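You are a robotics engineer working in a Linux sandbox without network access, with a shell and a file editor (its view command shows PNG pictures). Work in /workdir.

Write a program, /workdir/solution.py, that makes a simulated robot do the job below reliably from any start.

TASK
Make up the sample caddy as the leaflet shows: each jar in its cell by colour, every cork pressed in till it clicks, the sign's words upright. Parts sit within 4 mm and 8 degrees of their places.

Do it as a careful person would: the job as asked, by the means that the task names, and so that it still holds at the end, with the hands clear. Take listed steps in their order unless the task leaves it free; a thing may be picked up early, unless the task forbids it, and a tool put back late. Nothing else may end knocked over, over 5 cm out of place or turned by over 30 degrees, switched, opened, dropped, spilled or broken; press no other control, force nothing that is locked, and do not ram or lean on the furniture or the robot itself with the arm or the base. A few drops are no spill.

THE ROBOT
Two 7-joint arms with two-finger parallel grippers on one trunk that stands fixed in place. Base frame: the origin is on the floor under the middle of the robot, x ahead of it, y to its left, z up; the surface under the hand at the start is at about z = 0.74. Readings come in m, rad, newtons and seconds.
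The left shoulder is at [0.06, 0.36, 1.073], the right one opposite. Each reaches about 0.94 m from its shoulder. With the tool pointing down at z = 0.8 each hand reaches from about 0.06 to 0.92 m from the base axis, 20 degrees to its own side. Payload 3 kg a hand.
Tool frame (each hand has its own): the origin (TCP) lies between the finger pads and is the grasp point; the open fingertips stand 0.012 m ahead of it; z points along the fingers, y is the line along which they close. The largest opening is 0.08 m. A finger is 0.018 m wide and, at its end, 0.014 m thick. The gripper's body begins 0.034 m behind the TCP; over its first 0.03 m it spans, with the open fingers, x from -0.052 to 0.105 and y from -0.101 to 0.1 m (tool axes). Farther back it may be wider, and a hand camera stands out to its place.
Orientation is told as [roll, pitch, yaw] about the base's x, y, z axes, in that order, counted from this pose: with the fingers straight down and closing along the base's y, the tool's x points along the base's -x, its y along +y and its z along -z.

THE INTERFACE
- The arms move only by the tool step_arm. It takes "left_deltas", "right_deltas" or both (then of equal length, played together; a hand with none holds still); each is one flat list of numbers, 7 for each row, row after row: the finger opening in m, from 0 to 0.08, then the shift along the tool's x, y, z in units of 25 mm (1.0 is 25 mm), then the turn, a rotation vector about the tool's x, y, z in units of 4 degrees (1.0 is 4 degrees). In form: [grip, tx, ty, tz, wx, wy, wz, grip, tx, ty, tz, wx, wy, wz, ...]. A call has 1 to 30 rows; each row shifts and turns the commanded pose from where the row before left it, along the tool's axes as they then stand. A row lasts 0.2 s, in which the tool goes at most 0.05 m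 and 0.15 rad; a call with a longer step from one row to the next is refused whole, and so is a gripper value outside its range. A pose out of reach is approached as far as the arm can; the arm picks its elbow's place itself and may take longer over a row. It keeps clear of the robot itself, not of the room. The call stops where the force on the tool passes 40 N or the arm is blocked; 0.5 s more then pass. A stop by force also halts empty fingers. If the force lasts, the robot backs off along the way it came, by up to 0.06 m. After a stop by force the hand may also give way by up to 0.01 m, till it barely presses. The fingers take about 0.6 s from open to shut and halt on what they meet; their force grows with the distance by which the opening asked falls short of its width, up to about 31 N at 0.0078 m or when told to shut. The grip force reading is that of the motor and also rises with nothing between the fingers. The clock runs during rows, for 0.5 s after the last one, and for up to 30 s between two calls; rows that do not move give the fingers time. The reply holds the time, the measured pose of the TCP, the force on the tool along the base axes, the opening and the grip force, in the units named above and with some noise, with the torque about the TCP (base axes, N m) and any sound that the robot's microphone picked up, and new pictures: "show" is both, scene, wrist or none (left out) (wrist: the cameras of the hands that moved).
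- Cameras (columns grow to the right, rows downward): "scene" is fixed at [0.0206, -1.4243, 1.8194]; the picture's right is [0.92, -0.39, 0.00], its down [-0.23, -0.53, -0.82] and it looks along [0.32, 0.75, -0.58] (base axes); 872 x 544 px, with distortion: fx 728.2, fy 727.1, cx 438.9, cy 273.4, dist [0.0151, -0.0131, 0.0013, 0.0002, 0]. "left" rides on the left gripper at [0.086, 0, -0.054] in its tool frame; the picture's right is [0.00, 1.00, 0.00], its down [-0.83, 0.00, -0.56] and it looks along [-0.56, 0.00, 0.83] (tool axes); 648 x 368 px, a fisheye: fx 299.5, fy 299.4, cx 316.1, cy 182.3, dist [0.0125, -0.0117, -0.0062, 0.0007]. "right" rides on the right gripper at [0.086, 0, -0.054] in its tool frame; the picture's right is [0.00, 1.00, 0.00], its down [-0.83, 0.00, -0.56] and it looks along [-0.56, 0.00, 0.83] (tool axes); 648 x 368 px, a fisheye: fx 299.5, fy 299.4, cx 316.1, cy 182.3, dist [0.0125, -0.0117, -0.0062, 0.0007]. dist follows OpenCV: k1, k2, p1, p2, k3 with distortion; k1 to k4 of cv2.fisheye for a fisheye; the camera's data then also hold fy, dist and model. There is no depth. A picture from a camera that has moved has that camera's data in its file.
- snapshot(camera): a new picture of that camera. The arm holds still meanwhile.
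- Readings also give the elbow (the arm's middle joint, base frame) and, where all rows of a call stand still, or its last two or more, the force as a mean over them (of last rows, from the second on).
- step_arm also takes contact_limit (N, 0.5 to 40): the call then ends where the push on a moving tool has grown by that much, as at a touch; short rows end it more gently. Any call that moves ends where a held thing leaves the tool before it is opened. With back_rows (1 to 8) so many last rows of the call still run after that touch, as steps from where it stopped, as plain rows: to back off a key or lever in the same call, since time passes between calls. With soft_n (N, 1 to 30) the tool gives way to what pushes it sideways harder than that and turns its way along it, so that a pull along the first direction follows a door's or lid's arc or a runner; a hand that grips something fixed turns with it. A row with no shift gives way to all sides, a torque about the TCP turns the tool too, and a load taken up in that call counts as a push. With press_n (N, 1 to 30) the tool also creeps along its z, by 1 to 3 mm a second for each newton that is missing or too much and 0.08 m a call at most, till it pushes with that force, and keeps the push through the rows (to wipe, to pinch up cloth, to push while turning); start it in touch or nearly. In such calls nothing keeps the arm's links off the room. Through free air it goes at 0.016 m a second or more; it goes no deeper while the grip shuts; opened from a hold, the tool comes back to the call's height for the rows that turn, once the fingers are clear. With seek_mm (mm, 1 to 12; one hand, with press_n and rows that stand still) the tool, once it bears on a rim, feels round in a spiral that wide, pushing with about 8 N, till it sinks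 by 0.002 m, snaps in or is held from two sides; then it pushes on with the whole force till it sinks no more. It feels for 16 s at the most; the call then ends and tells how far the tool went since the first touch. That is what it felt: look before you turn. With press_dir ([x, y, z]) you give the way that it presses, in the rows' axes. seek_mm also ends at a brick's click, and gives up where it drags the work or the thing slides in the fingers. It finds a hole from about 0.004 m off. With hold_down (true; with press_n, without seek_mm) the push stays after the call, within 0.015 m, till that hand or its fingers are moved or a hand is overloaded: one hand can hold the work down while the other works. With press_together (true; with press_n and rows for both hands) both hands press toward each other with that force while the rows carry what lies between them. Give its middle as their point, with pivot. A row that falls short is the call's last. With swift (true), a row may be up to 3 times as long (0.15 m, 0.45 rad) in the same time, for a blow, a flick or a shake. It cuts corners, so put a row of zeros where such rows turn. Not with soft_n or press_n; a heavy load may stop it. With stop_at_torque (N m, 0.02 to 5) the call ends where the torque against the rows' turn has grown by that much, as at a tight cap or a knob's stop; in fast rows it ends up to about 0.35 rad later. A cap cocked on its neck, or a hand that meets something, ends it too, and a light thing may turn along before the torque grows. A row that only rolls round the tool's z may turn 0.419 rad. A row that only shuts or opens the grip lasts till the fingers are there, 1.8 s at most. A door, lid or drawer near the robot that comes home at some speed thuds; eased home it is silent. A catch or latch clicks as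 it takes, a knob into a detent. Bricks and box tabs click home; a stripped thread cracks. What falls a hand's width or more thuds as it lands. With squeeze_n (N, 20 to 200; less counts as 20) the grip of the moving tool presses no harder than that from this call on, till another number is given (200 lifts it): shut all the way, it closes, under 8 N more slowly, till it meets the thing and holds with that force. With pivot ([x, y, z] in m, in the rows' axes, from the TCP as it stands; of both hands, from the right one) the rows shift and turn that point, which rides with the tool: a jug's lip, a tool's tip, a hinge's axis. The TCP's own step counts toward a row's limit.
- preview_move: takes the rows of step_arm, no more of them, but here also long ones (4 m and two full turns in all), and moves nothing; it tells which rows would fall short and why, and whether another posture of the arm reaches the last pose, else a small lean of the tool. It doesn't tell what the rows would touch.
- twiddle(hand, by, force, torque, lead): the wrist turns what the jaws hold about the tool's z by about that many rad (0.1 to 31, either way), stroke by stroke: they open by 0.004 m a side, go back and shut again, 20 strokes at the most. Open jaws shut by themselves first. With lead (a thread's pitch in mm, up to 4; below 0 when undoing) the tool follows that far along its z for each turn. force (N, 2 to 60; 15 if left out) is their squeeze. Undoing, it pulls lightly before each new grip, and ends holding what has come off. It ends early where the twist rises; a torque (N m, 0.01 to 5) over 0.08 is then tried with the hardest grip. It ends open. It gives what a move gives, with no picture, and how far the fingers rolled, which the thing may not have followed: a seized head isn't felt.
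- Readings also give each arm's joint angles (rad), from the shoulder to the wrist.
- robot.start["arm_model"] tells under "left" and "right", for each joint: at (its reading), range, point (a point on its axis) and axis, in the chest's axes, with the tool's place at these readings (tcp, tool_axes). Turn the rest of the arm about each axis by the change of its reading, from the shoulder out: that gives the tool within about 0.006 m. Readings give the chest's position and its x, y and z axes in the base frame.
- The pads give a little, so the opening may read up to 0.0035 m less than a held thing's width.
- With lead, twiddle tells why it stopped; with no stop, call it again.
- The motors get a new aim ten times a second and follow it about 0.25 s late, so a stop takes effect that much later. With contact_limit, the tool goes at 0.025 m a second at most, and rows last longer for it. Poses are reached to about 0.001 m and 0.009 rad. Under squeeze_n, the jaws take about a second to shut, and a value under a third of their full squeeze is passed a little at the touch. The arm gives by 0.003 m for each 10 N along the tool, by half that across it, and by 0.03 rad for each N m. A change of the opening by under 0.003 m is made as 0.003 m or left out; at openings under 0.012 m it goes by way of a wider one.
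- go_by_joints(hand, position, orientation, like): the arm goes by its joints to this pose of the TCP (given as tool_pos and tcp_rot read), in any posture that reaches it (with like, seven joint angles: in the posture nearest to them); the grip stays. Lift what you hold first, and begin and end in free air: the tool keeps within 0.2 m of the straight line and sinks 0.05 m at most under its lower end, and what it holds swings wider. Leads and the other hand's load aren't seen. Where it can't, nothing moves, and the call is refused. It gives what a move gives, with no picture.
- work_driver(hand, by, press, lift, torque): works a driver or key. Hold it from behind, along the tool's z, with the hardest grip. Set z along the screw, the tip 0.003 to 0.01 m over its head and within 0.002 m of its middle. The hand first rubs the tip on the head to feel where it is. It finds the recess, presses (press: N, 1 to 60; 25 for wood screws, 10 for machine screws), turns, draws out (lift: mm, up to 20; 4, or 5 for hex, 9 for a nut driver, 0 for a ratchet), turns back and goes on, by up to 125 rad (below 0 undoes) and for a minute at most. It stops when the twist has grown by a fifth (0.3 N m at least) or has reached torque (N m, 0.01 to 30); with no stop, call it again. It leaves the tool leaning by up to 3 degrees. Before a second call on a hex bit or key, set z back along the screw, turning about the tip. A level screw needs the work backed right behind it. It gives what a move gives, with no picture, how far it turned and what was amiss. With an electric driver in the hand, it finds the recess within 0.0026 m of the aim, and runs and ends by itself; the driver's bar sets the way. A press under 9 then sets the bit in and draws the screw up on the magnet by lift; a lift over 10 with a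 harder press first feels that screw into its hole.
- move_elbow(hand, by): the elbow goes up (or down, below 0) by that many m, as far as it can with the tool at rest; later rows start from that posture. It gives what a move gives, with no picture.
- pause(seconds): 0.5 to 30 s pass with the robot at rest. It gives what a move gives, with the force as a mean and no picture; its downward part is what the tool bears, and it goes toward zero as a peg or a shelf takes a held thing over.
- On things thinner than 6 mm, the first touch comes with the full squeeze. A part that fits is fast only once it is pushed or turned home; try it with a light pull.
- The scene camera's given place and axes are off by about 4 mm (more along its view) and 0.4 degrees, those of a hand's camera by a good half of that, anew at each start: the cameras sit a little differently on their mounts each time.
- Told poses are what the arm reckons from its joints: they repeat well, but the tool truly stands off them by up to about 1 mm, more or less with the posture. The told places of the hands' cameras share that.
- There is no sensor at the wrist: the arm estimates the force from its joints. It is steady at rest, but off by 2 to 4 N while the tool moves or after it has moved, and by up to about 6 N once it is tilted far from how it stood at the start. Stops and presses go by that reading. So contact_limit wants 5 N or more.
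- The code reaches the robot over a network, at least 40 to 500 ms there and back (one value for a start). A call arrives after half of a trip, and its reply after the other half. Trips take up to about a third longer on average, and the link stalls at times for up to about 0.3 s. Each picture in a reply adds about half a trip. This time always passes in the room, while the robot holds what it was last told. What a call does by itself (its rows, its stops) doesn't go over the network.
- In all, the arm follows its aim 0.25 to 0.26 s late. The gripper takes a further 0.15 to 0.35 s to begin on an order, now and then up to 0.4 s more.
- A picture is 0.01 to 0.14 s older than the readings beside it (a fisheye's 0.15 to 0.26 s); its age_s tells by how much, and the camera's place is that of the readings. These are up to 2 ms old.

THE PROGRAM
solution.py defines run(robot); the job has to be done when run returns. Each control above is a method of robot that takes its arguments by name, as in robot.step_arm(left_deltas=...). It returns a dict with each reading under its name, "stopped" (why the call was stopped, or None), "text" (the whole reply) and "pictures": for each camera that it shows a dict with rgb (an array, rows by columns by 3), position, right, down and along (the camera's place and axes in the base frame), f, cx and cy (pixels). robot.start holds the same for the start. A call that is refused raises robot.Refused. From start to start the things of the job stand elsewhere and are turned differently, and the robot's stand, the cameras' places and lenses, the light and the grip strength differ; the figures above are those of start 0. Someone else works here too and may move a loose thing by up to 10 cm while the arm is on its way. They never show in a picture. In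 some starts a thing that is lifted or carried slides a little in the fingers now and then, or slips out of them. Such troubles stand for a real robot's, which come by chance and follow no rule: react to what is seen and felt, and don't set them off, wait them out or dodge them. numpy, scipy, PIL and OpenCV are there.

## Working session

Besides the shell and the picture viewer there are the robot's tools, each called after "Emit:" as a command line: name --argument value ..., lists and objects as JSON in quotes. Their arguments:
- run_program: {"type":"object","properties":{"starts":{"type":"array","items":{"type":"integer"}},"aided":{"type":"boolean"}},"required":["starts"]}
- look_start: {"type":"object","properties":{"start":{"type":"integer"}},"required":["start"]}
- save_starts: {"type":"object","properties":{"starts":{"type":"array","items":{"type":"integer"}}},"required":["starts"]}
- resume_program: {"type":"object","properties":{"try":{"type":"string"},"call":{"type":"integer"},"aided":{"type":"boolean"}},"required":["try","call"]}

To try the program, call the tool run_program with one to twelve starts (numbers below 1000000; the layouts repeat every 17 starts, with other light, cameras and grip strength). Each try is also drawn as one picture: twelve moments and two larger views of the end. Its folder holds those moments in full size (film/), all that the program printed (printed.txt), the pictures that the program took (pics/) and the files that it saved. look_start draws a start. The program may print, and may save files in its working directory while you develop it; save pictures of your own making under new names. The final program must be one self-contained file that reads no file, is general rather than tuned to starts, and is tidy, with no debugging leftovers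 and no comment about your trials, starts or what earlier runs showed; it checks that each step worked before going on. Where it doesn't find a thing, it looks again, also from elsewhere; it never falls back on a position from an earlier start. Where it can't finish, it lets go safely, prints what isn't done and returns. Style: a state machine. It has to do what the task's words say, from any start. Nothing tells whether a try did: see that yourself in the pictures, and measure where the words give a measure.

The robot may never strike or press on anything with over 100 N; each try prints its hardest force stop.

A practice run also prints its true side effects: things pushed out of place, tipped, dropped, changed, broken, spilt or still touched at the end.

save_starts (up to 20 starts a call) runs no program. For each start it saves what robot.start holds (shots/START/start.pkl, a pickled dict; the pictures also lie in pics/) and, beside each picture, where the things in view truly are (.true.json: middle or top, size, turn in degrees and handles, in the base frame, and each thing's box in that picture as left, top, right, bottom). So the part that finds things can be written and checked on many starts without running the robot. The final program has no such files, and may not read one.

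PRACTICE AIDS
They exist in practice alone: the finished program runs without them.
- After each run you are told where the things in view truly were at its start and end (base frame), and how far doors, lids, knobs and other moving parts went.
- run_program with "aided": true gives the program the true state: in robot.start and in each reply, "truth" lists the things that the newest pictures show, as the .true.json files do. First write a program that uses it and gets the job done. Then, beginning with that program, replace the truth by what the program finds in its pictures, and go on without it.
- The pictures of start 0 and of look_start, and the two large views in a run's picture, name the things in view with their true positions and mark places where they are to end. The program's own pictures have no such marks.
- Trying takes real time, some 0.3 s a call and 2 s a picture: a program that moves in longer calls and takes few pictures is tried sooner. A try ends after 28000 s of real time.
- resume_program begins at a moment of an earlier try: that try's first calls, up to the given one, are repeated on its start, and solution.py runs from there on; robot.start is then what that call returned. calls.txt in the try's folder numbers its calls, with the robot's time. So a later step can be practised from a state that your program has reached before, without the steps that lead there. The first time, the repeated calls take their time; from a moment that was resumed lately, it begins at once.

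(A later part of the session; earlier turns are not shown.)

```bash
cd /workdir; cat src/a_geom.py src/b_shapes.py src/c_parts.py
```

```text
"""Makes up the sample caddy as the leaflet shows it.

The job is a state machine (class Job): survey the table, bring the caddy within reach
of both arms, then put in the dividers, the jars, the corks, the spoon and the sign.
Things are found by laying their known edges over the pictures of the hand cameras.
Poses are 4 x 4 matrices in the base frame; lengths are in m, angles in degrees unless
they belong to a rotation vector or a joint.
"""
import collections
import contextlib
import copy
import enum
import functools
import itertools
import math

import cv2
import numpy as np
from scipy.optimize import minimize
from scipy.spatial.transform import Rotation

cv2.setNumThreads(1)


# ------------------------------------------------------------------ poses

X, Y, Z = np.eye(3)


def unit(vectors):
    vectors = np.asarray(vectors, float)
    return vectors / (np.linalg.norm(vectors, axis=-1, keepdims=True) + 1e-12)


def rotation(vector):
    return cv2.Rodrigues(np.asarray(vector, float))[0]


def rotation_vector(matrix):
    return Rotation.from_matrix(matrix).as_rotvec()


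def frame(position=(0, 0, 0), axes=np.eye(3)):
    pose = np.eye(4)
    pose[:3, :3], pose[:3, 3] = axes, position
    return pose


def shift(x, y, z):
    return frame((x, y, z))


def turn(axis, degrees):
    return frame(axes=rotation(np.asarray(axis) * math.radians(degrees)))


def inverse(pose):
    return frame(-pose[:3, :3].T @ pose[:3, 3], pose[:3, :3].T)


def apply(pose, points):
    return np.asarray(points, float) @ pose[:3, :3].T + pose[:3, 3]


def origin(pose):
    return pose[:3, 3]


def moved(pose, offset):
    return frame(origin(pose) + offset, pose[:3, :3])


def placed(pose, position):
    return frame(position, pose[:3, :3])


def levelled(pose, height):
    """The pose set flat at a height."""
    return shift(*origin(pose)[:2], height) @ turn(Z, heading(pose[:3, 0]))


def swing_between(a, b):
    """The least turn that takes one direction to another."""
    return turn(unit(np.cross(a, b)), angle(a, b))


def heading(vector):
    return math.degrees(math.atan2(vector[1], vector[0]))


def angle(a, b):
    return math.degrees(math.acos(np.clip(unit(a) @ unit(b), -1, 1)))


def wrapped(degrees):
    return (degrees + 180) % 360 - 180


def grid(reach, step):
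    """Offsets that fill a box of the given half sizes."""
    lines = [np.arange(-round(r / step), round(r / step) + 1) * step for r in reach]
    return np.stack(np.meshgrid(*lines, indexing="ij"), -1).reshape(-1, 3)


def tool_pose(position, yaw=0.0, lean=0.0, toward=0.0):
    """The fingers point down, turned by yaw, their tips then swung toward a heading."""
    swing = turn(Z, toward) @ turn(Y, -lean) @ turn(Z, -toward)
    return placed(swing @ turn(Z, yaw) @ turn(Y, 180), position)


# ------------------------------------------------------------------ shapes

def box(xs, ys, zs):
    return np.array([sorted(xs), sorted(ys), sorted(zs)], float).T


def path(*corners):
    return list(zip(corners, corners[1:]))


def rectangle(xs, ys, z):
    (x0, x1), (y0, y1) = xs, ys
    return path((x0, y0, z), (x1, y0, z), (x1, y1, z), (x0, y1, z), (x0, y0, z))


def box_edges(solid):
    """The top rim and the upright edges of a box that stands on something."""
    xs, ys, (bottom, top) = solid.T
    return rectangle(xs, ys, top) + [((x, y, bottom), (x, y, top)) for x in xs for y in ys]


def circle(x, y, z, radius):
    return path(*[(x + radius * math.cos(a), y + radius * math.sin(a), z)
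                  for a in np.linspace(0, 2 * math.pi, 17)])


def along_lines(lines, step):
    """Points spread over straight lines, and the direction of the line at each."""
    points, directions = [np.zeros((0, 3))], [np.zeros((0, 3))]
    for start, end in np.array(lines, float).reshape(-1, 2, 3):
        count = max(1, round(np.linalg.norm(end - start) / step))
        points.append(start + np.outer(np.arange(1, count + 1) / (count + 1), end - start))
        directions.append(np.tile(unit(end - start), (count, 1)))
    return np.vstack(points), np.vstack(directions)


class Blocks:
    """A shape made of boxes, with the straight edges that show in a picture."""

    def __init__(self, boxes, lines=(), step=0.005):
        self.boxes = np.array(boxes)
        self.points, self.directions = along_lines(lines, step)
        low, high = self.boxes[:, 0].min(0), self.boxes[:, 1].max(0)
        self.centre, self.radius = (low + high) / 2, np.linalg.norm(high - low) / 2

    def skin(self):
        wires = sum((box_edges(b) + rectangle(*b.T[:2], b[0, 2]) for b in self.boxes), [])
        return np.vstack([along_lines(wires, 0.012)[0], [start for start, _ in wires]])

    def outline(self, eye):
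        shown = ~self.hides(self.points, eye, -0.0002)
        return self.points[shown], self.directions[shown]

    def hides(self, points, eye, margin):
        rays = (eye - points)[:, None] + 1e-12
        low = (self.boxes[:, 0] - margin - points[:, None]) / rays
        high = (self.boxes[:, 1] + margin - points[:, None]) / rays
        enter, leave = np.minimum(low, high).max(2), np.maximum(low, high).min(2)
        return ((enter < leave) & (leave > 0) & (leave < 1)).any(1)

    def distance(self, points):
        out = np.maximum(self.boxes[:, 0] - points[:, None], points[:, None] - self.boxes[:, 1])
        return (np.linalg.norm(np.maximum(out, 0), axis=2) + np.minimum(out.max(2), 0)).min(1)


class Plate(Blocks):
    """A thin plate that stands on its long edge, along x; it shows its rim, or edge-on both faces."""

    def __init__(self, length, height, bevel=0.0):
        self.length, self.height = length, height
        super().__init__([box((-length / 2, length / 2), (-0.0015, 0.0015), (0, height))])
        self.centre = np.array([0, 0, height / 2])
        rim = path(*[(x * length / 2, 0, z * height)
                     for x, z in ((-1, 0), (1, 0), (1, 1), (-1, 1), (-1, 0))])
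        self.points, self.directions = along_lines(rim, 0.003)
        self.normals = np.cross(Y, self.directions)
        self.corners = Blocks(self.boxes, [((x, 0.001, max(z, bevel)), (x, -0.001, max(z, bevel)))
                                           for (x, _, z), _ in rim], 0.0002)

    def outline(self, eye):
        side = 0.0015 * Y * np.sign(eye[1])
        facing = ((eye - self.points) * self.normals).sum(1, keepdims=True) > 0
        points = self.points + np.where(facing, -side, side)
        if abs(eye[1]) > 0.01:
            return points, self.directions
        facing = facing[:, 0]
        corners, across = self.corners.outline(eye)
        return (np.vstack([self.points[facing] + 0.0015 * Y, self.points[facing] - 0.0015 * Y, corners]),
                np.vstack([self.directions[facing]] * 2 + [across]))


class Figure(Blocks):
    """How a flat thing shows when it lies: its rim in several pieces, and lines along which it is marked or plain.

    All are given as chains of (x, z) corners.
    """

    def __init__(self, thickness, pieces, marked, plain):
        def lines(chains):
            return [line for chain in chains for line in path(*[(x, 0, z) for x, z in chain])]

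        x, _, z = np.reshape(lines(sum(pieces, [])), (-1, 3)).T
        solid = box((x.min(), x.max()), (-thickness / 2, thickness / 2), (0, z.max()))
        super().__init__([solid], lines(sum(pieces, [])), 0.003)
        self.pieces = [Figure(thickness, [piece], [], []) for piece in pieces] if pieces[1:] else []
        self.marked, self.plain = (along_lines(lines(chains), 0.003)[0] for chains in (marked, plain))

    def outline(self, eye):
        return self.points, self.directions


class Lathe:
    """A round shape about z, given by its profile and the rings (radius, height) that show."""

    def __init__(self, profile, rings, step=0.003):
        self.radii, self.heights = np.array(profile, float).T
        self.height, self.width = self.heights[-1], 2 * self.radii.max()
        self.centre = np.array([0, 0, self.height / 2])
        self.radius = math.hypot(self.height, self.width) / 2
        flank, slope = along_lines(path(*[(r, 0, z) for r, z in profile]), step)
        steep = slope[:, 2] > 0.6
        self.flank, self.slope = flank[steep], slope[steep]
        spots = np.array([(r, z, a) for r, z in rings
                          for a in np.arange(0, 2 * math.pi - 1e-6, 2 * math.pi / round(5 * r / step))])
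        r, z, a = spots.T
        self.points = np.c_[r * np.cos(a), r * np.sin(a), z]
        self.directions = np.c_[-np.sin(a), np.cos(a), 0 * a]
        self.skin = np.array([start for r, z in profile for start, _ in circle(0, 0, z, r)])

    def outline(self, eye):
        (r, _, z), (dr, _, dz) = self.flank.T, self.slope.T
        cosine = (r + dr / dz * (eye[2] - z)) / (math.hypot(eye[0], eye[1]) + 1e-9)
        r, z, dr, dz, cosine = (np.tile(v[abs(cosine) < 0.9], 2) for v in (r, z, dr, dz, cosine))
        a = math.atan2(eye[1], eye[0]) + np.arccos(cosine) * np.repeat([1, -1], len(r) // 2)
        points = np.vstack([self.points, np.c_[r * np.cos(a), r * np.sin(a), z]])
        directions = np.vstack([self.directions, np.c_[dr * np.cos(a), dr * np.sin(a), dz]])
        shown = ~self.hides(points, eye, -0.0003)
        return points[shown], directions[shown]

    def hides(self, points, eye, margin):
        rays = unit(eye - points)
        nearest = ((self.centre - points) * rays).sum(1, keepdims=True)
        steps = np.maximum(nearest - self.radius, 0) + self.radius * np.linspace(0.04, 2, 20)
        probes = points[:, None] + steps[..., None] * rays[:, None]
        return (self.distance(probes) < margin).any(1)

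    def distance(self, points):
        z = points[..., 2]
        out = np.hypot(points[..., 0], points[..., 1]) - np.interp(z, self.heights, self.radii)
        beyond = np.maximum(-z, z - self.height)
        return np.where((out > 0) & (beyond > 0), np.hypot(out, beyond), np.maximum(out, beyond))


def lowest(bodies):
    return min(apply(pose, shape.skin)[:, 2].min() for shape, pose in bodies)


def gap(body, others):
    """The least distance between a (shape, pose) pair and other such pairs, 0.05 m at most."""
    shape, pose = body
    least = 0.05
    for other, other_pose in others:
        relative = inverse(pose) @ other_pose
        if shape.distance(apply(relative, other.centre)[None])[0] < other.radius + least:
            least = min(least, shape.distance(apply(relative, other.skin)).min(),
                        other.distance(apply(inverse(relative), shape.skin)).min())
    return least


# ------------------------------------------------------------------ the things of the job

TABLE = 0.740
BOARD = 0.748

# The caddy's frame lies on the table under its middle: x toward the spoon, y toward the sign.
CADDY_FLOOR, CADDY_TOP = 0.014, 0.044
CAVITY_X, CAVITY_Y = (-0.088, 0.056), (-0.055, 0.040)
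CAVITY_MIDDLE = (-0.016, -0.0075)
CELL_PITCH = 0.049
SLOT_MIDDLE = (-0.016, 0.056)
SPOON_HOLE = (0.080, -0.0075)

# The leaflet's view from above: (column from the spoon's end, row from the sign's side).
CELLS = {"red": (0, 0), "yellow": (1, 0), "green": (2, 0),
         "blue": (0, 1), "orange": (1, 1), "purple": (2, 1)}

LEAFLET_LEAN = 28
TABLE_COLOUR = (60, 81, 66)

# Middle and half width of the hue in degrees, then the ranges of saturation and value.
COLOURS = {
    "red": (1, 12, (0.50, 1), (0.12, 1)),
    "orange": (23, 8, (0.68, 1), (0.25, 1)),
    "yellow": (49, 10, (0.62, 1), (0.20, 1)),
    "green": (118, 22, (0.39, 1), (0.10, 1)),
    "blue": (222, 18, (0.35, 1), (0.12, 1)),
    "purple": (277, 28, (0.22, 1), (0.10, 1)),
    "tan": (34, 12, (0.20, 0.66), (0.25, 1)),
    "wood": (29, 14, (0.28, 0.8), (0.10, 1)),
    "table": (137, 40, (0.13, 0.45), (0.08, 1)),
    "white": (0, 180, (0, 0.2), (0.3, 1)),
    "dark": (0, 180, (0, 0.35), (0, 0.22)),
}


def caddy_shape():
    xs, ys, up = (-0.098, 0.098), (-0.065, 0.065), (0, CADDY_TOP)
    walls = [box(xs, ys, (0, CADDY_FLOOR))]
    walls += [box(xs, pair, up) for pair in zip(ys, CAVITY_Y)]
    walls += [box(pair, ys, up) for pair in zip(xs, CAVITY_X)]
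    (x, y), half = SLOT_MIDDLE, np.array([-1, 1])
    lines = rectangle(xs, ys, CADDY_TOP) + rectangle(CAVITY_X, CAVITY_Y, CADDY_TOP)
    lines += rectangle(x + 0.0655 * half, y + 0.0019 * half, CADDY_TOP)
    lines += rectangle(CAVITY_X, CAVITY_Y, CADDY_FLOOR) + circle(*SPOON_HOLE, CADDY_TOP, 0.0055)
    return Blocks(walls, lines)


def rack_shape():
    """The rack's frame lies on its board under the sign, with the axes of the plates."""
    rails = [box((-0.083, 0.083), (y - 0.009, y + 0.009), (0, height))
             for y, height in ((0, 0.025), (-0.045, 0.012), (-0.09, 0.012), (-0.135, 0.012))]
    solids = rails + [box((0.133, 0.167), (-0.067, -0.033), (0, 0.025))]
    board = box((-0.10, 0.20), (-0.305, 0.025), (TABLE - BOARD, 0))
    return Blocks(solids + [board], sum(map(box_edges, solids + [board]), []), 0.008)


def leaflet_shape():
    """The sheet's rim, its printed border and the easel's foot; the frame leans with it, at its lower left corner."""
    lines = [((0, y, 0), apply(turn(Y, -LEAFLET_LEAN), (0.12, y, 0))) for y in (0, -0.42)]
    for inset in (0, 0.01):
        lines += path((0, -inset, 0.3), (0, -inset, inset), (0, inset - 0.42, inset), (0, inset - 0.42, 0.3))
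    return Blocks([box((0, 0.25), (-0.42, 0), (0, 0.42))], lines, 0.008)


def plate_figure(plate, marked, plain):
    xs, zs = (-plate.length / 2, plate.length / 2), (0, plate.height)
    return Figure(0.003, [[[(x, z) for x in xs] for z in zs], [[(x, z) for z in zs] for x in xs]], marked, plain)


def divider_figure(plate, notches, low, high):
    """A divider is plain but for its notches."""
    ends = (-plate.length / 2, *notches, plate.length / 2)
    return plate_figure(plate, [[(x, low), (x, high)] for x in notches],
                        [[(a + 0.008, z), (b - 0.008, z)] for a, b in zip(ends, ends[1:]) for z in (0.01, 0.02, 0.03)])


def spoon_figure():
    handle = [(-0.005, 0.077), (-0.005, 0.002), (0, -0.001), (0.005, 0.002), (0.005, 0.077)]
    bowl = [(0.0125 * math.sin(a), 0.0945 - 0.016 * math.cos(a)) for a in np.linspace(0, 2 * math.pi, 25)]
    return Figure(0.010, [[handle], [bowl]], [bowl], [[(x, 0.01), (x, 0.07)] for x in (-0.017, 0.017)])


@functools.lru_cache(maxsize=None)
def hand_shape(opening_mm):
    """The fingers, the gripper's body, its camera and the wrist, in the tool frame."""
    solids = [box((-0.034, 0.034), (-0.103, 0.103), (-0.11, -0.034)),
              box((0.034, 0.105), (-0.02, 0.02), (-0.08, -0.036)),
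              box((-0.052, 0.052), (-0.052, 0.052), (-0.26, -0.055))]
    for side in (-1, 1):
        for across, zs in (((0, 0.0145), (-0.007, 0.012)), ((0.004, 0.023), (-0.014, -0.003)),
                           ((0.010, 0.036), (-0.034, -0.011))):
            solids.append(box((-0.009, 0.009), side * (np.add(across, opening_mm / 2000)), zs))
    return Blocks(solids)


CADDY = caddy_shape()
RACK = rack_shape()
JAR_BOARD = Blocks([RACK.boxes[-1]], box_edges(RACK.boxes[-1]), 0.008)
LEAFLET = leaflet_shape()
LONG_DIVIDER = Plate(0.151, 0.040, 0.002)
SHORT_DIVIDER = Plate(0.102, 0.040, 0.002)
DIVIDERS = (LONG_DIVIDER, SHORT_DIVIDER)
SIGN = Plate(0.130, 0.115)
JAR = Lathe([(0.0198, 0), (0.0213, 0.002), (0.0213, 0.0405), (0.0155, 0.0465), (0.0155, 0.060)],
            [(0.0208, 0.0005), (0.0155, 0.060), (0.0123, 0.060)])
CORK = Lathe([(0.0112, 0), (0.012, 0.009), (0.016, 0.0091), (0.016, 0.0215), (0.0147, 0.023)],
             [(0.0112, 0), (0.0158, 0.0091), (0.0155, 0.0225)], 0.0025)
SPOON = Lathe([(0.002, 0), (0.005, 0.004), (0.005, 0.075), (0.012, 0.085), (0.012, 0.099), (0.003, 0.109)],
              [(0.003, 0.001)])
ON_JAR = shift(0, 0, 0.051)
FINGERTIPS = 0.012
PLATE_WIDTHS = (0.001, 0.005)

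# The leans from upright at which round things come to rest.
TILTS = {JAR: (0, 20, 90), CORK: (0, 20, 62, 92, 180)}

FIGURES = {
    LONG_DIVIDER: divider_figure(LONG_DIVIDER, (-CELL_PITCH / 2, CELL_PITCH / 2), 0.019, 0.038),
    SHORT_DIVIDER: divider_figure(SHORT_DIVIDER, (0,), 0.002, 0.021),
    SIGN: plate_figure(SIGN, *([[(-0.048, z), (0.048, z)] for z in zs] for zs in ((0.093, 0.101), (0.014, 0.035, 0.055)))),
    SPOON: spoon_figure(),
}

# What colour a figure shows at which of its points, and on what share of them at least.
TINTS = {FIGURES[plate]: [(FIGURES[plate].plain, "tan", 0.6)] for plate in DIVIDERS}
TINTS[FIGURES[SIGN]] = [(FIGURES[SIGN].marked, "white", 0.15), (FIGURES[SIGN].plain, "table", 0.6)]
TINTS[FIGURES[SPOON]] = [(np.outer(np.linspace(0.005, 0.1, 20), Z), "tan", 0.6)]

# The heights at which a fallen plate may lie: the table, a board, the rails, the caddy, dividers, corks.
LEVELS = (TABLE, BOARD, BOARD + 0.012, BOARD + 0.025, TABLE + CADDY_TOP, BOARD + 0.040, TABLE + 0.088)

# How near to its seat the hand takes a part at most, and how near shows that the part has gone in.
DEPTHS = {LONG_DIVIDER: (0.0, 0.010), SHORT_DIVIDER: (0.016, 0.019), JAR: (-0.001, 0.012),
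          CORK: (0.0, 0.0055), SPOON: (-0.002, 0.005), SIGN: (-0.002, 0.005)}
```

```bash
cd /workdir; cat src/j_retriever.py
```

```text
# ------------------------------------------------------------------ taking up what has fallen

# How far from upright a hand may lean, and so a plate, when that is taken by its top edge.
SLANT = 48
SCOOP_OPENING = 0.05

# The tool's pose over a lying spoon's bed, from which the hand can stand it up.
SPOON_SLANT = tool_pose((0, -0.0135, 0.0148), -90, 45, 90)


def bed(part):
    """The level frame on the ground under a fallen part's middle; the part's top points along its -y."""
    return shift(*part.centre[:2], lowest([(FIGURES[part.shape], part.pose)])) @ turn(Z, heading(part.pose[:3, 0]))


def rise(pose):
    """By how much a fallen part has to be raised before a hand can hold it by its top."""
    return angle(pose[:3, 2], Z) - SLANT


def scooping(plate, pose, grip, degrees):
    """The tool's pose with a finger under a lying plate's top edge, once that has been raised by some degrees."""
    top, raised = (0, 0, plate.height), pose @ turn(X, -rise(pose))
    edge = apply(pose @ turn(X, -degrees), top) - apply(raised, top)
    return moved(raised @ grip, edge + raised[:3, 1] * (SCOOP_OPENING / 2 - (0.0015 if degrees else 0.0045)))


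def lifting_steps():
    """The line through both fingertips, step by step from a wall's foot, as they raise the sign.

    One finger presses on the top edge and lifts it a little. Then the other one, still on the
    table, takes over: it reaches well below the edge. Each tip is given as (out, up) in mm.
    """
    tips = [((140, 0), (145, 0)), ((112, 0), (117, 0)), ((111, 8), (116, 0)), ((111, 8), (111, 0)),
            ((115, 8), (110, 0)), ((112, 16), (107, 16))]
    for lift in np.radians((25, 40, 55, 70, 85, 92.5)):
        tips.append([(113 * math.cos(lift) + 3 * math.sin(lift) - 4, 115 * math.sin(lift) - 8)] * 2)
    lines = [np.array([(-44, *first), (44, *second)]) / 1000 for first, second in tips]
    return [placed(swing_between(X, line[1] - line[0]), line.mean(0)) for line in lines]


def pinched_width(shape):
    return 0.010 if shape is SPOON else shape.height


class Retriever(Worker):
    """The skills that get a fallen plate or the spoon back into a hand."""

    def can_touch(self, arm, part, pose, width):
        """Whether the fingertips can come down on a pose, short of the place where the other hand waits."""
        return origin(pose)[1] * arm.outward > -0.22 and self.can_grasp(arm, moved(pose, 0.005 * Z), width + 0.012, part)

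    def pinches(self, arm, part, there):
        """The tool's free poses over a bed that take a lying divider by its long edges, or the spoon by its handle."""
        if part.shape is SPOON:
            grips = [tool_pose((0, y, FINGERTIPS), yaw) for y in (-0.005, 0.02) for yaw in (90, -90)]
        else:
            grips = [tool_pose((x, 0, FINGERTIPS), yaw) for x in (0, 0.02, -0.02, 0.04, -0.04) for yaw in (0, 180)]
        return [grip for grip in grips if self.can_touch(arm, part, there @ grip, pinched_width(part.shape))]

    def touch(self, arm, pose):
        """Comes down on a pose till it touches, and rests there without pressing."""
        self.fly(arm, moved(pose, 0.014 * Z))
        arm.creep(moved(pose, -0.003 * Z), 7, 0.0015)
        arm.go(placed(arm.aim, origin(arm.pose)))

    def grip_fallen(self, arm, part, hold, widths):
        """Shuts the fingers on a part, or else lets go of it again."""
        opening = arm.opening
        arm.jaws(0.0)
        if not widths[0] < arm.width < widths[1]:
            arm.jaws(opening)
            arm.go(backed(arm.aim))
            self.scene.empty_spots.append(part.centre)
            raise part.missed("did not come between the fingers")
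        arm.take(part, hold)

    def pinch(self, arm, part, grip):
        width = pinched_width(part.shape)
        grasp, arm.opening = bed(part) @ grip, width + 0.012
        self.touch(arm, grasp)
        self.grip_fallen(arm, part, inverse(grasp) @ part.pose, (width - 0.005, width + 0.003))

    def top_grip(self, arm, part, pose):
        """A free (grip, flip) on the top of a part at a pose, or None; a plate that leans too far has to be scooped."""
        usual = usual_grip(part.shape, arm.outward)
        others = [shift(aside, 0, 0) @ usual for aside in (0.025, -0.025)] if part.shape in DIVIDERS else [usual @ turn(Y, 15)]
        for plain, flip in itertools.product([usual] + others, (0, 180)):
            grip = turn(Z, flip) @ plain
            if (self.can_grasp(arm, scooping(part.shape, pose, grip, 0), SCOOP_OPENING, part, 0.001) if rise(pose) > 8
                    else self.can_grasp(arm, pose @ grip, 0.024, part)):
                return grip, flip
        return None

    def take_fallen(self, arm, part):
        """Takes a part so that it can be put in, if it lies well for that; tells whether it does."""
        if part.shape is SPOON and rise(part.pose) > 0:
            if self.can_touch(arm, part, bed(part) @ SPOON_SLANT, 0.014):
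                self.pinch(arm, part, SPOON_SLANT)
        elif found := self.top_grip(arm, part, part.pose):
            grip, flip = found
            (self.scoop if rise(part.pose) > 8 else self.take_standing)(arm, part, grip)
            arm.take(part, arm.hold @ turn(Z, flip))
        return arm.load is part

    def take_standing(self, arm, part, grip):
        arm.opening = 0.024
        self.fly(arm, backed(part.pose @ grip))
        self.close_on(arm, part, part.pose @ grip, (0.001, 0.013))

    def scoop(self, arm, part, grip):
        """Gets a finger under a plate's free top edge, and lifts that as the fingers shut."""
        under, arm.opening = scooping(part.shape, part.pose, grip, 0), SCOOP_OPENING
        self.fly(arm, backed(under))
        arm.go(backed(under, 0.025))
        if not arm.creep(under):
            raise part.missed("has no room for a finger under it")
        lift = rise(part.pose) - math.degrees(0.35 * SCOOP_OPENING / part.shape.height)
        arm.go(scooping(part.shape, part.pose, grip, max(0, lift)), step=0.01)
        self.grip_fallen(arm, part, inverse(grip), PLATE_WIDTHS)

    def carry(self, arm, part, beds):
        """Lays a divider or the spoon on one of the beds; tells whether there was a way to."""
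        grips, width = self.pinches(arm, part, bed(part)), pinched_width(part.shape)
        for there, grip in ((there, grip) for there in (beds if grips else ()) for grip in grips):
            if self.can_touch(arm, part, there @ grip, width):
                self.pinch(arm, part, grip)
                self.touch(arm, there @ grip)
                arm.release(width + 0.012)
                arm.go(moved(arm.aim, 0.05 * Z))
                return True
        return False

    def slide(self, arm, part, routes):
        """Drags a plate under the fingertips along the first free one of some routes of beds; tells whether there was one."""
        here, figure, obstacles = bed(part), FIGURES[part.shape], self.fixtures(part)
        lifted = moved(part.pose, 0.001 * Z)
        least = min(0, gap((figure, lifted), obstacles)) - 0.002
        for route, yaw in itertools.product(routes, (90, -90)):
            grip = tool_pose((0, 0, 2 * (part.centre[2] - origin(here)[2])), yaw)
            tips = [levelled(each, origin(here)[2]) @ grip for each in (here, *route)]
            way, lying = arm.way(tips, 0.007, 0.05), inverse(tips[0]) @ lifted
            if any(gap((figure, pose @ lying), obstacles) < least for pose in way):
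                continue
            for lean in (0, 20, -20):
                wrist = shift(0, 0, -0.00015 * abs(lean)) @ turn(Y, lean) @ shift(0, 0, -FINGERTIPS)
                if all(self.can_touch(arm, part, pose @ wrist, 0.04) for pose in tips + way[::6]):
                    arm.opening = 0.052
                    self.touch(arm, tips[0] @ wrist)
                    lift = origin(arm.aim) - origin(tips[0] @ wrist)
                    arm.press(6, [arm.aim] * 4 + [moved(pose @ wrist, lift) for pose in way])
                    part.pose = arm.pose @ inverse(wrist) @ lying
                    arm.aim = placed(arm.aim, origin(arm.pose))
                    arm.go(moved(arm.aim, 0.05 * Z))
                    return True
        return False

    def walls(self):
        """Frames at the foot of the caddy's ends and back, with their y pointing away from it."""
        return [self.scene.caddy.pose @ turn(Z, yaw) @ shift(0, out, 0)
                for yaw, out in ((-90, 0.098), (0, 0.065), (90, 0.098))]

    def ledges(self, arm, part):
        """Beds on the caddy's walls on which a divider's top edge juts out so that a hand can scoop it."""
        lying = shift(0, part.shape.height / 2, 0.0015) @ turn(X, 90)
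        others = self.scene.bodies(part, self.scene.caddy)
        for wall, along in itertools.product(self.walls(), (0, 0.015, -0.015, 0.03, -0.03)):
            ledge = wall @ shift(along, -0.004, CADDY_TOP) @ turn(Z, 180)
            if gap((part.shape, ledge @ lying), others) > 0.002 and self.top_grip(arm, part, ledge @ lying):
                yield ledge

    def lifting_arc(self, wall):
        """An arm, and the way on which its fingers' sides raise the sign from a wall's foot till it leans on it; or None."""
        arms = sorted(self.rig.arms, key=lambda arm: np.linalg.norm(arm.shoulder - origin(wall)))
        for arm, yaw in itertools.product(arms, (-90, 90)):
            arc = [wall @ step @ turn(X, 3) @ tool_pose((0, 0.009, FINGERTIPS), yaw) for step in lifting_steps()]
            if all(self.can_touch(arm, self.scene.sign, pose, 0.048) for pose in arc):
                return arm, arc
        return None
```

```bash
cd /workdir; cat src/k_job.py
```

```text
# ------------------------------------------------------------------ the job

class State(enum.Enum):
    """Each state is run by the method of Job that bears its name."""
    SURVEY = enum.auto()
    BRING_CADDY = enum.auto()
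    CALIBRATE = enum.auto()
    FETCH_RACK = enum.auto()
    LIFT_SIGN = enum.auto()
    CHOOSE = enum.auto()
    UNRACK = enum.auto()
    FIND = enum.auto()
    PICK_CORK = enum.auto()
    MAKE_WAY = enum.auto()
    TAKE = enum.auto()
    STAND_UP = enum.auto()
    INSERT = enum.auto()
    PRESS = enum.auto()
    CHECK = enum.auto()
    FIND_FALLEN = enum.auto()
    RETRIEVE = enum.auto()
    LAY_OUT = enum.auto()
    TIP_UP = enum.auto()
    DRAG = enum.auto()
    RETURN_RACK = enum.auto()
    RECOVER = enum.auto()
    GIVE_UP = enum.auto()
    FINISH = enum.auto()
    END = enum.auto()


class Job(Retriever):
    WORK_SPOT = (0.40, 0.02)
    RACK_WITHIN = 0.845
    PATIENCE = 10
    TIME_LIMIT = 3000

    def __init__(self, robot):
        super().__init__(robot)
        self.part, self.arm = None, self.right
        self.rack_trail, self.surveys = [], 0
        self.resume, self.troubles, self.given_up = None, collections.Counter(), set()

    def run(self):
        state = State.SURVEY
        while state is not State.END:
            try:
                state = getattr(self, state.name.lower())()
            except Trouble as trouble:
                state = self.after(trouble, state)

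    def after(self, trouble, state):
        """The state that follows a trouble."""
        if state in (State.SURVEY, State.BRING_CADDY, State.CALIBRATE):
            self.resume = State.SURVEY
        elif state in (State.FETCH_RACK, State.LIFT_SIGN, State.RETURN_RACK):
            self.resume = state
        elif state is not State.RECOVER:
            self.resume = State.CHOOSE
        self.troubles[self.resume, self.part] += 1
        if self.troubles[self.resume, self.part] <= self.PATIENCE:
            return State.RECOVER
        print(f"Giving up: {trouble}.")
        return State.GIVE_UP if self.resume is State.CHOOSE and state is not State.GIVE_UP else State.FINISH

    def holder(self, thing):
        return next((arm for arm in self.rig.arms if arm.load is thing), None)

    def idle_arm(self, point):
        """Of the hands that are empty, the one whose shoulder is nearest to a point."""
        return min(self.rig.arms, key=lambda arm: (arm.load is not None, np.linalg.norm(arm.shoulder - point)))

    def look_for(self, spot):
        """Two looks at a spot, by an empty hand."""
        arm = self.idle_arm(spot)
        self.make_room(arm)
        arm.opening = 0.08
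        return self.look_about(arm, spot)

    def usual_arms(self, thing):
        """Jars stand on the left and all else on the right."""
        return (self.left, self.right) if thing.shape is JAR else (self.right, self.left)

    # ---- making ready

    def survey(self):
        scene = self.scene
        scene.overview = views = self.look_over(self.surveys)
        self.surveys += 1
        scene.area = find_table(views)
        if scene.area is None:
            raise Trouble("the table is not seen")
        (rack_score, rack), (board_score, board) = find_boards(views, scene.area)
        caddy_score, caddy = find_caddy(views, scene.area)
        if rack_score < 0.45 or caddy_score < 0.55:
            raise Trouble("the caddy or the rack is not seen")
        scene.set_rack(rack)
        scene.set_caddy(caddy)
        self.rack_trail = [origin(rack)]
        scene.room = [(room_shape(scene.area), np.eye(4))]
        scene.see_leaflet(views)
        scene.boards = [board] if board_score > 0.4 else []
        for jar in scene.jars.values():
            scene.see_jar(jar, views)
        return State.BRING_CADDY

    def work_place(self):
        """A free place for the caddy near the middle, not close under a shoulder and well away from jars that lie."""
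        scene = self.scene
        for room in ((0.08, 0.125), (0.072, 0.108)):
            spots = free_spots(scene.overview, (0.30, 0.56, -0.36, 0.36), room, self.WORK_SPOT)
            if len(spots):
                cost = np.linalg.norm(spots[:, :2] - self.WORK_SPOT, axis=1)
                for arm in self.rig.arms:
                    cost += 3 * np.maximum(0, 0.39 - np.linalg.norm((spots - arm.shoulder)[:, :2], axis=1))
                for jar in scene.jars.values():
                    if jar.sure and angle(jar.pose[:3, 2], Z) > 40:
                        cost += 2 * np.maximum(0, 0.14 - CADDY.distance(apply(turn(Z, 90), jar.centre - spots)))
                return frame(spots[cost.argmin()]) @ turn(Z, -90)
        raise Trouble("there is no room for the caddy")

    def bring_caddy(self):
        """Sets the caddy down where both hands reach it, with the sign's slot at the back."""
        scene, caddy = self.scene, self.scene.caddy
        if (abs(wrapped(heading(caddy.pose[:3, 0]) + 90)) < 10 and origin(caddy.pose)[0] < 0.47
                and abs(origin(caddy.pose)[1]) < 0.15):
            return State.CALIBRATE
        goal = self.work_place()
        options = []
        for arm, wall, flip, tilt in itertools.product(self.rig.arms, (-0.060, 0.0525), (0, 180), (0, 15, -15)):
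            grip = face_grip((0.008, wall, CADDY_TOP - 0.008), flip, tilt)
            if arm.reaches(goal @ grip) and self.can_grasp(arm, caddy.pose @ grip, 0.05, caddy):
                options.append((-abs(tilt) - 100 * max(0.68, arm.stretch(caddy.pose @ grip))
                                - 0.01 * abs(arm.wrist_turn(goal @ grip)), (arm, grip)))
        if not options:
            raise Trouble("the caddy offers no grip")
        arm, grip = best(options)[1]
        self.make_room(arm)
        arm.opening = 0.05
        scene.see_caddy(self.fly(arm, backed(caddy.pose @ grip, 0.09), look=True))
        self.close_on(arm, caddy, caddy.pose @ grip, (0.006, 0.028))
        start, end = arm.aim, goal @ inverse(arm.hold)
        across = moved(start, origin(goal) - origin(caddy.pose))
        for height in (0.042, 0.08):
            route = [moved(pose, height * Z) for pose in (start, across, end)]
            if min(gap((CADDY, pose @ arm.hold), scene.bodies(caddy)) for pose in arm.way(route, 0.02)) > 0.008:
                break
        arm.creep(route[0], 30)
        arm.go(*route[1:], moved(end, 0.012 * Z), step=0.025)
        arm.creep(moved(end, -0.001 * Z), 14)
        arm.release(0.05)
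        arm.go(backed(arm.aim))
        scene.set_caddy(goal)
        return State.CALIBRATE

    def calibrate(self):
        """Each camera learns how it sits on its hand, from three looks at the caddy."""
        scene, caddy = self.scene, self.scene.caddy
        for arm in sorted(self.rig.arms, key=lambda each: np.linalg.norm(origin(each.aim) - caddy.centre)):
            self.make_room(arm)
            arm.opening = 0.08
            views = []
            for yaw in (150, 75, -10):
                views += self.fly(arm, looking_at(apply(caddy.pose, (0, 0, CADDY_TOP)), -yaw * arm.outward, 0.17), True)
            rough = settle(CADDY, caddy.pose, views, 0.012, (-3, 0, 3))[1]
            mount, pose = fit_mount(CADDY, rough, views)
            if min(match(CADDY, pose, [view])[0] for view in views) < 0.72:
                raise Trouble("the looks at the caddy disagree")
            arm.mount = mount
            scene.set_caddy(pose)
        return State.FETCH_RACK

    def fetch_rack(self):
        """Draws the rack near if the sign stands out of reach."""
        spot = origin(self.scene.rack.pose)
        if spot[0] > self.RACK_WITHIN:
            self.slide_rack([np.r_[self.RACK_WITHIN - 0.01, spot[1:]]])
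        return State.LIFT_SIGN

    def lift_sign(self):
        """The sign stands in the way of a hand that takes the dividers, so it is picked up early."""
        sign = self.scene.sign
        if sign.in_rack is not None:
            self.make_room(self.right)
            self.take_from_rack(sign, usual_grip(SIGN, self.right.outward), PLATE_WIDTHS)
            self.draw_out(self.right, 0.035)
        return State.CHOOSE

    # ---- a part's way into the caddy

    def choose(self):
        """The next part in the leaflet's order has its turn; a sign that has fallen is first picked up, if it can be."""
        scene = self.scene
        waiting = [part for part in scene.parts if part.stage is not Stage.DONE and part not in self.given_up]
        if not waiting:
            self.part = None
            return State.RETURN_RACK
        fallen = scene.sign in waiting and not any(arm.load for arm in self.rig.arms)
        self.part = part = scene.sign if fallen and self.troubles[State.CHOOSE, scene.sign] < 3 else waiting[0]
        if self.rig.reply["time_s"] > self.TIME_LIMIT:
            return State.GIVE_UP
        if self.holder(part):
            self.arm = self.holder(part)
            return State.INSERT
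        if part.stage is not Stage.LOOSE:
            return State.PRESS
        if part.in_rack is not None:
            return State.UNRACK
        if part.shape not in (JAR, CORK):
            return State.RETRIEVE if part.sure else State.FIND_FALLEN
        if part.sure:
            return State.TAKE
        return State.PICK_CORK if part.shape is CORK and part.pose is None and scene.loose_corks else State.FIND

    def unrack(self):
        part, self.arm = self.part, self.right
        part.insertions = 0
        self.free(self.arm)
        spoon = part.shape is SPOON
        self.take_from_rack(part, usual_grip(part.shape, self.arm.outward), (0.002, 0.013) if spoon else PLATE_WIDTHS)
        self.draw_out(self.arm, 0.035 if spoon else 0.02)
        return State.INSERT

    def find(self):
        """Looks for a jar or a cork: first about the place where it was, then over the table, each time from elsewhere."""
        scene, part = self.scene, self.part
        if part.pose is not None:
            spot, part.pose = np.r_[part.centre[:2], TABLE + 0.02], None
            views = self.look_for(spot)
        else:
            arm = self.usual_arms(part)[part.searches % 3 == 2]
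            self.free(arm)
            part.searches += 1
            views = self.look_over_side(arm, part.searches - 1)
        if part.shape is JAR:
            scene.see_jar(part, views)
        else:
            scene.see_corks(views)
        if not part.sure and not (part.shape is CORK and scene.loose_corks):
            raise Trouble(f"the {part.name} is not found")
        return State.CHOOSE

    def pick_cork(self):
        """Any cork fits any jar, so the likeliest one that is plain to grip comes next."""
        corks = self.scene.loose_corks
        cork = next((cork for arm, cork in itertools.product(self.usual_arms(self.part), corks)
                     if self.round_grip(arm, cork)), corks[0])
        corks.remove(cork)
        self.part.seen_at(cork.pose)
        return State.TAKE

    def make_way(self):
        """Gets at a jar or a cork that is far off or hemmed in, if need be by sliding the rack aside."""
        scene, part = self.scene, self.part
        self.arm = arm = min(self.rig.arms, key=lambda each: np.linalg.norm(each.shoulder - part.centre))
        self.free(arm)
        views = self.look_about(arm, part.centre, 0.2)
        scene.see_leaflet(views)
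        scene.see_round(part, views)
        part.hard_grips += 1
        in_the_way = not self.round_grip(arm, part) and (
            scene.on_rack(part) or part.hard_grips > 1 or not self.cramped_grip(arm, part))
        if in_the_way and (trail := self.way_for_rack(arm, part)):
            start = origin(scene.rack.pose)
            riders = [thing for thing in (part, *scene.loose_corks) if scene.on_rack(thing)]
            self.rack_trail += [start, trail[0]]
            self.slide_rack(trail)
            for thing in riders:
                thing.pose = moved(thing.pose, origin(scene.rack.pose) - start)
            self.free(arm)
        self.take_round(arm, part)
        return State.STAND_UP

    def take(self):
        part = self.part
        part.insertions = 0
        arm = next((each for each in self.usual_arms(part) if self.round_grip(each, part)), None)
        if arm is None:
            return State.MAKE_WAY
        self.arm = arm
        self.free(arm)
        self.take_round(arm, part)
        return State.STAND_UP if angle(part.pose[:3, 2], Z) > 12 else State.INSERT

    def stand_up(self):
        """A jar or a cork that is held aslant is set down, to be taken anew from above."""
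        self.set_down(self.arm)
        self.part.set_downs += 1
        if self.part.set_downs > 3:
            raise Trouble(f"the {self.part.name} does not stand up")
        return State.CHOOSE

    def insert(self):
        scene, arm, part = self.scene, self.arm, self.part
        self.make_room(arm)
        if part.shape is CORK:
            part.seat = inverse(scene.caddy.pose) @ scene.jars[part.colour].pose @ ON_JAR
        seat = self.seat_of(arm, part)
        if seat is None or (part.shape in (JAR, CORK) and part.insertions > 1):
            return State.STAND_UP
        if part.shape in DIVIDERS and part.insertions:
            self.square_up(arm, part)
        home = self.hover(arm, part, seat)
        part.insertions, part.presses, self.rig.clicked = part.insertions + 1, 0, False
        if part is scene.sign:
            self.start_in_slot(arm, part, home)
        else:
            self.line_up(arm, moved(home, part.entry * Z))
        self.sink(arm, part, home)
        arm.release(arm.width + 0.01)
        part.stage = Stage.PUT_IN
        arm.go(backed(arm.aim, 0.05) if part is scene.spoon else moved(arm.aim, 0.05 * Z))
        return State.PRESS

    def press(self):
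        """Dividers and corks are pressed home; the other parts sink by their weight."""
        part = self.part
        if part.stage is Stage.PUT_IN and part.shape in (*DIVIDERS, CORK):
            part.presses += 1
            height = self.tamp(self.arm, part, 30 if part.shape is CORK else 10 * part.presses)
            part.pose = moved(self.scene.caddy.pose @ part.seat, height * Z)
            if height < -0.004:
                part.stage = Stage.LOOSE
                raise part.missed("is not in its place")
            if height > 0.0025 or (part.shape is CORK and not self.rig.clicked and part.presses < 3):
                part.stage = Stage.PUT_IN if part.presses < 3 else Stage.LOOSE
                raise Trouble(f"the {part.name} is not home")
        part.stage = Stage.PRESSED
        return State.CHECK

    def check(self):
        """Looks whether the part sits in its place."""
        scene, arm, part = self.scene, self.arm, self.part
        arm.opening = 0.08
        part.pose = scene.caddy.pose @ part.seat
        for yaws in ((-40, -20, 0), (20, 40, 0), (-90, -110, -70)):
            views = self.look_at(arm, part.centre, [yaw * arm.outward for yaw in yaws], 0.17)
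            scene.see_caddy(views)
            score, pose = settle(part.shape, part.pose, views, 0.004, others=scene.near(part))
            if score > 0.45:
                part.pose, part.stage = pose, Stage.DONE
                return State.CHOOSE
        part.stage = Stage.LOOSE
        raise part.missed("is not in its place")

    # ---- a plate or the spoon that has fallen

    def find_fallen(self):
        """Looks about the place where the part was lost, then all round that; corks nearby have to be known too."""
        scene, part = self.scene, self.part
        spot = np.r_[part.centre[:2], TABLE + 0.02] + 0.13 * (part.searches > 0) * turn(Z, 137 * part.searches)[:3, 0]
        part.searches += 1
        views = self.look_for(spot)
        scene.see_fallen(part, views, spot, 0.1)
        part.searches = 0
        if any(cork.stage is Stage.LOOSE for cork in scene.corks):
            scene.see_corks(views)
        return State.RETRIEVE

    def retrieve(self):
        """Measures the part from close by, and takes it if it lies well for that."""
        scene, part = self.scene, self.part
        self.arm = arm = self.idle_arm(part.centre) if part is scene.sign else self.right
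        self.free(arm)
        arm.opening = 0.08
        views = self.look_about(arm, part.centre, 0.2)
        if np.linalg.norm(part.centre - scene.caddy.centre) < 0.2:
            scene.see_caddy(views)
        scene.see_fallen(part, views, part.centre, 0.033)
        if self.take_fallen(arm, part):
            part.insertions = int(part.shape in DIVIDERS)
            self.draw_out(arm, 0.035)
            return State.CHOOSE
        part.shifts += 1
        if part.shifts % 5 == 0:
            raise Trouble(f"the {part.name} offers no grip")
        return State.TIP_UP if part is scene.sign else State.LAY_OUT

    def lay_out(self):
        """Lays a divider on the caddy with its top edge jutting out, or the spoon where a hand has room."""
        arm, part = self.arm, self.part
        if part.shape is SPOON:
            beds = (frame(spot) @ turn(Z, yaw) for spot in self.spare_spots(arm, part, 0.055) for yaw in range(-90, 270, 30))
            beds = (each for each in beds if self.can_touch(arm, part, each @ SPOON_SLANT, 0.03))
        else:
            beds = self.ledges(arm, part)
        if self.carry(arm, part, beds):
            return State.RETRIEVE
        if part.shape is SPOON:
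            raise part.missed("offers no grip")
        return State.DRAG

    def tip_up(self):
        """Stands the sign up against the caddy, if it lies with its foot at a wall."""
        sign = self.part
        for wall in self.walls():
            foot = inverse(wall) @ sign.pose
            along, out, up = origin(foot)
            if abs(along) < 0.032 and -0.01 < out < 0.025 and up < 0.01 and angle(foot[:3, 2], Y) < 12:
                wall = wall @ shift(along, 0, 0)
                if found := self.lifting_arc(wall):
                    break
        else:
            return State.DRAG
        arm, arc = found
        self.make_room(arm)
        arm.opening = 0.06
        self.touch(arm, moved(arc[0], wall[:3, 1] * (out - 0.012)))
        lift = (origin(arm.aim) - origin(arc[0])) * Z
        for stretch in (arc[1:2], arc[2:6], arc[6:]):
            arm.go(*[moved(pose, lift) for pose in stretch], step=0.004)
        arm.go(moved(arm.aim, 0.015 * wall[:3, 1]), moved(arm.aim, 0.015 * wall[:3, 1] + 0.05 * Z), step=0.01)
        sign.pose = wall @ shift(0, 0.002, 0) @ turn(X, 5)
        return State.RETRIEVE

    def drag(self):
        """Drags the sign to a wall of the caddy; where that cannot be done, a plate is dragged toward more room."""
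        arm, part = self.arm, self.part
        here, routes = bed(part), []
        for wall in self.walls() * (part.shape is SIGN):
            places = (wall @ shift(along, 0, 0) for along in (0, 0.02, -0.02))
            if (wall := next((place for place in places if self.lifting_arc(place)), None)) is not None:
                before, goal = (wall @ shift(0, SIGN.height / 2 + out, 0) @ turn(Z, 180) for out in (0.04, 0.004))
                corner = origin(here) * (1, 0, 1) + origin(before) * Y
                routes += [[*detour, before, goal] for detour in ([], [placed(before, corner)], [placed(here, corner)])]
        routes.sort(key=lambda route: np.linalg.norm(origin(route[-1]) - origin(here)))
        nudges = [moved(here, far * turn(Z, toward)[:3, 0]) for far in (0.05, 0.1) for toward in range(0, 360, 45)]
        nudges.sort(key=lambda there: (part.shape is SIGN or not self.pinches(arm, part, there),
                                       np.linalg.norm(origin(there)[:2] - (0.5, 0.25 * arm.outward))))
        if not self.slide(arm, part, routes + [[there] for there in nudges if origin(there)[0] > 0.33]):
            raise part.missed("cannot be moved")
        return State.RETRIEVE

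    # ---- troubles, and the end

    def recover(self):
        """Gets the hands clear, and looks anew for the caddy or the rack if they have moved."""
        scene = self.scene
        for arm in self.rig.arms:
            if arm.load in (scene.caddy, scene.rack):
                arm.creep(moved(arm.aim, Z * (TABLE - lowest([arm.load.body]) - 0.002)), 14)
                arm.release(0.032)
            if origin(arm.aim)[2] < 0.93:
                arm.creep(moved(arm.aim, 0.05 * Z), 25)
        if self.resume is not State.SURVEY:
            for thing, height, update in ((scene.caddy, TABLE, scene.set_caddy), (scene.rack, BOARD, scene.set_rack)):
                if not thing.sure:
                    score, pose = scan(thing.shape, levelled(thing.pose, height), self.look_for(thing.centre))
                    if score < 0.35:
                        raise Trouble(f"the {thing.name} is not found")
                    update(pose)
        return self.resume

    def give_up(self):
        """Leaves a part out, and a jar's cork with it, and goes on with the rest."""
        self.given_up |= {self.part} | {cork for cork in self.scene.corks if cork.colour == self.part.colour}
        if self.holder(self.part):
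            self.set_down(self.holder(self.part))
        return State.CHOOSE

    def return_rack(self):
        if np.linalg.norm(self.rack_trail[0] - origin(self.scene.rack.pose)) > 0.02:
            self.slide_rack(self.rack_trail[::-1])
        return State.FINISH

    def finish(self):
        missing = [part.name for part in self.scene.parts if part.stage is not Stage.DONE]
        if missing:
            print("Not done:", ", ".join(missing))
        for arm in self.rig.arms:
            with contextlib.suppress(Trouble):
                if arm.load:
                    self.set_down(arm)
                self.park(arm)
        return State.END


def run(robot):
    Job(robot).run()
```

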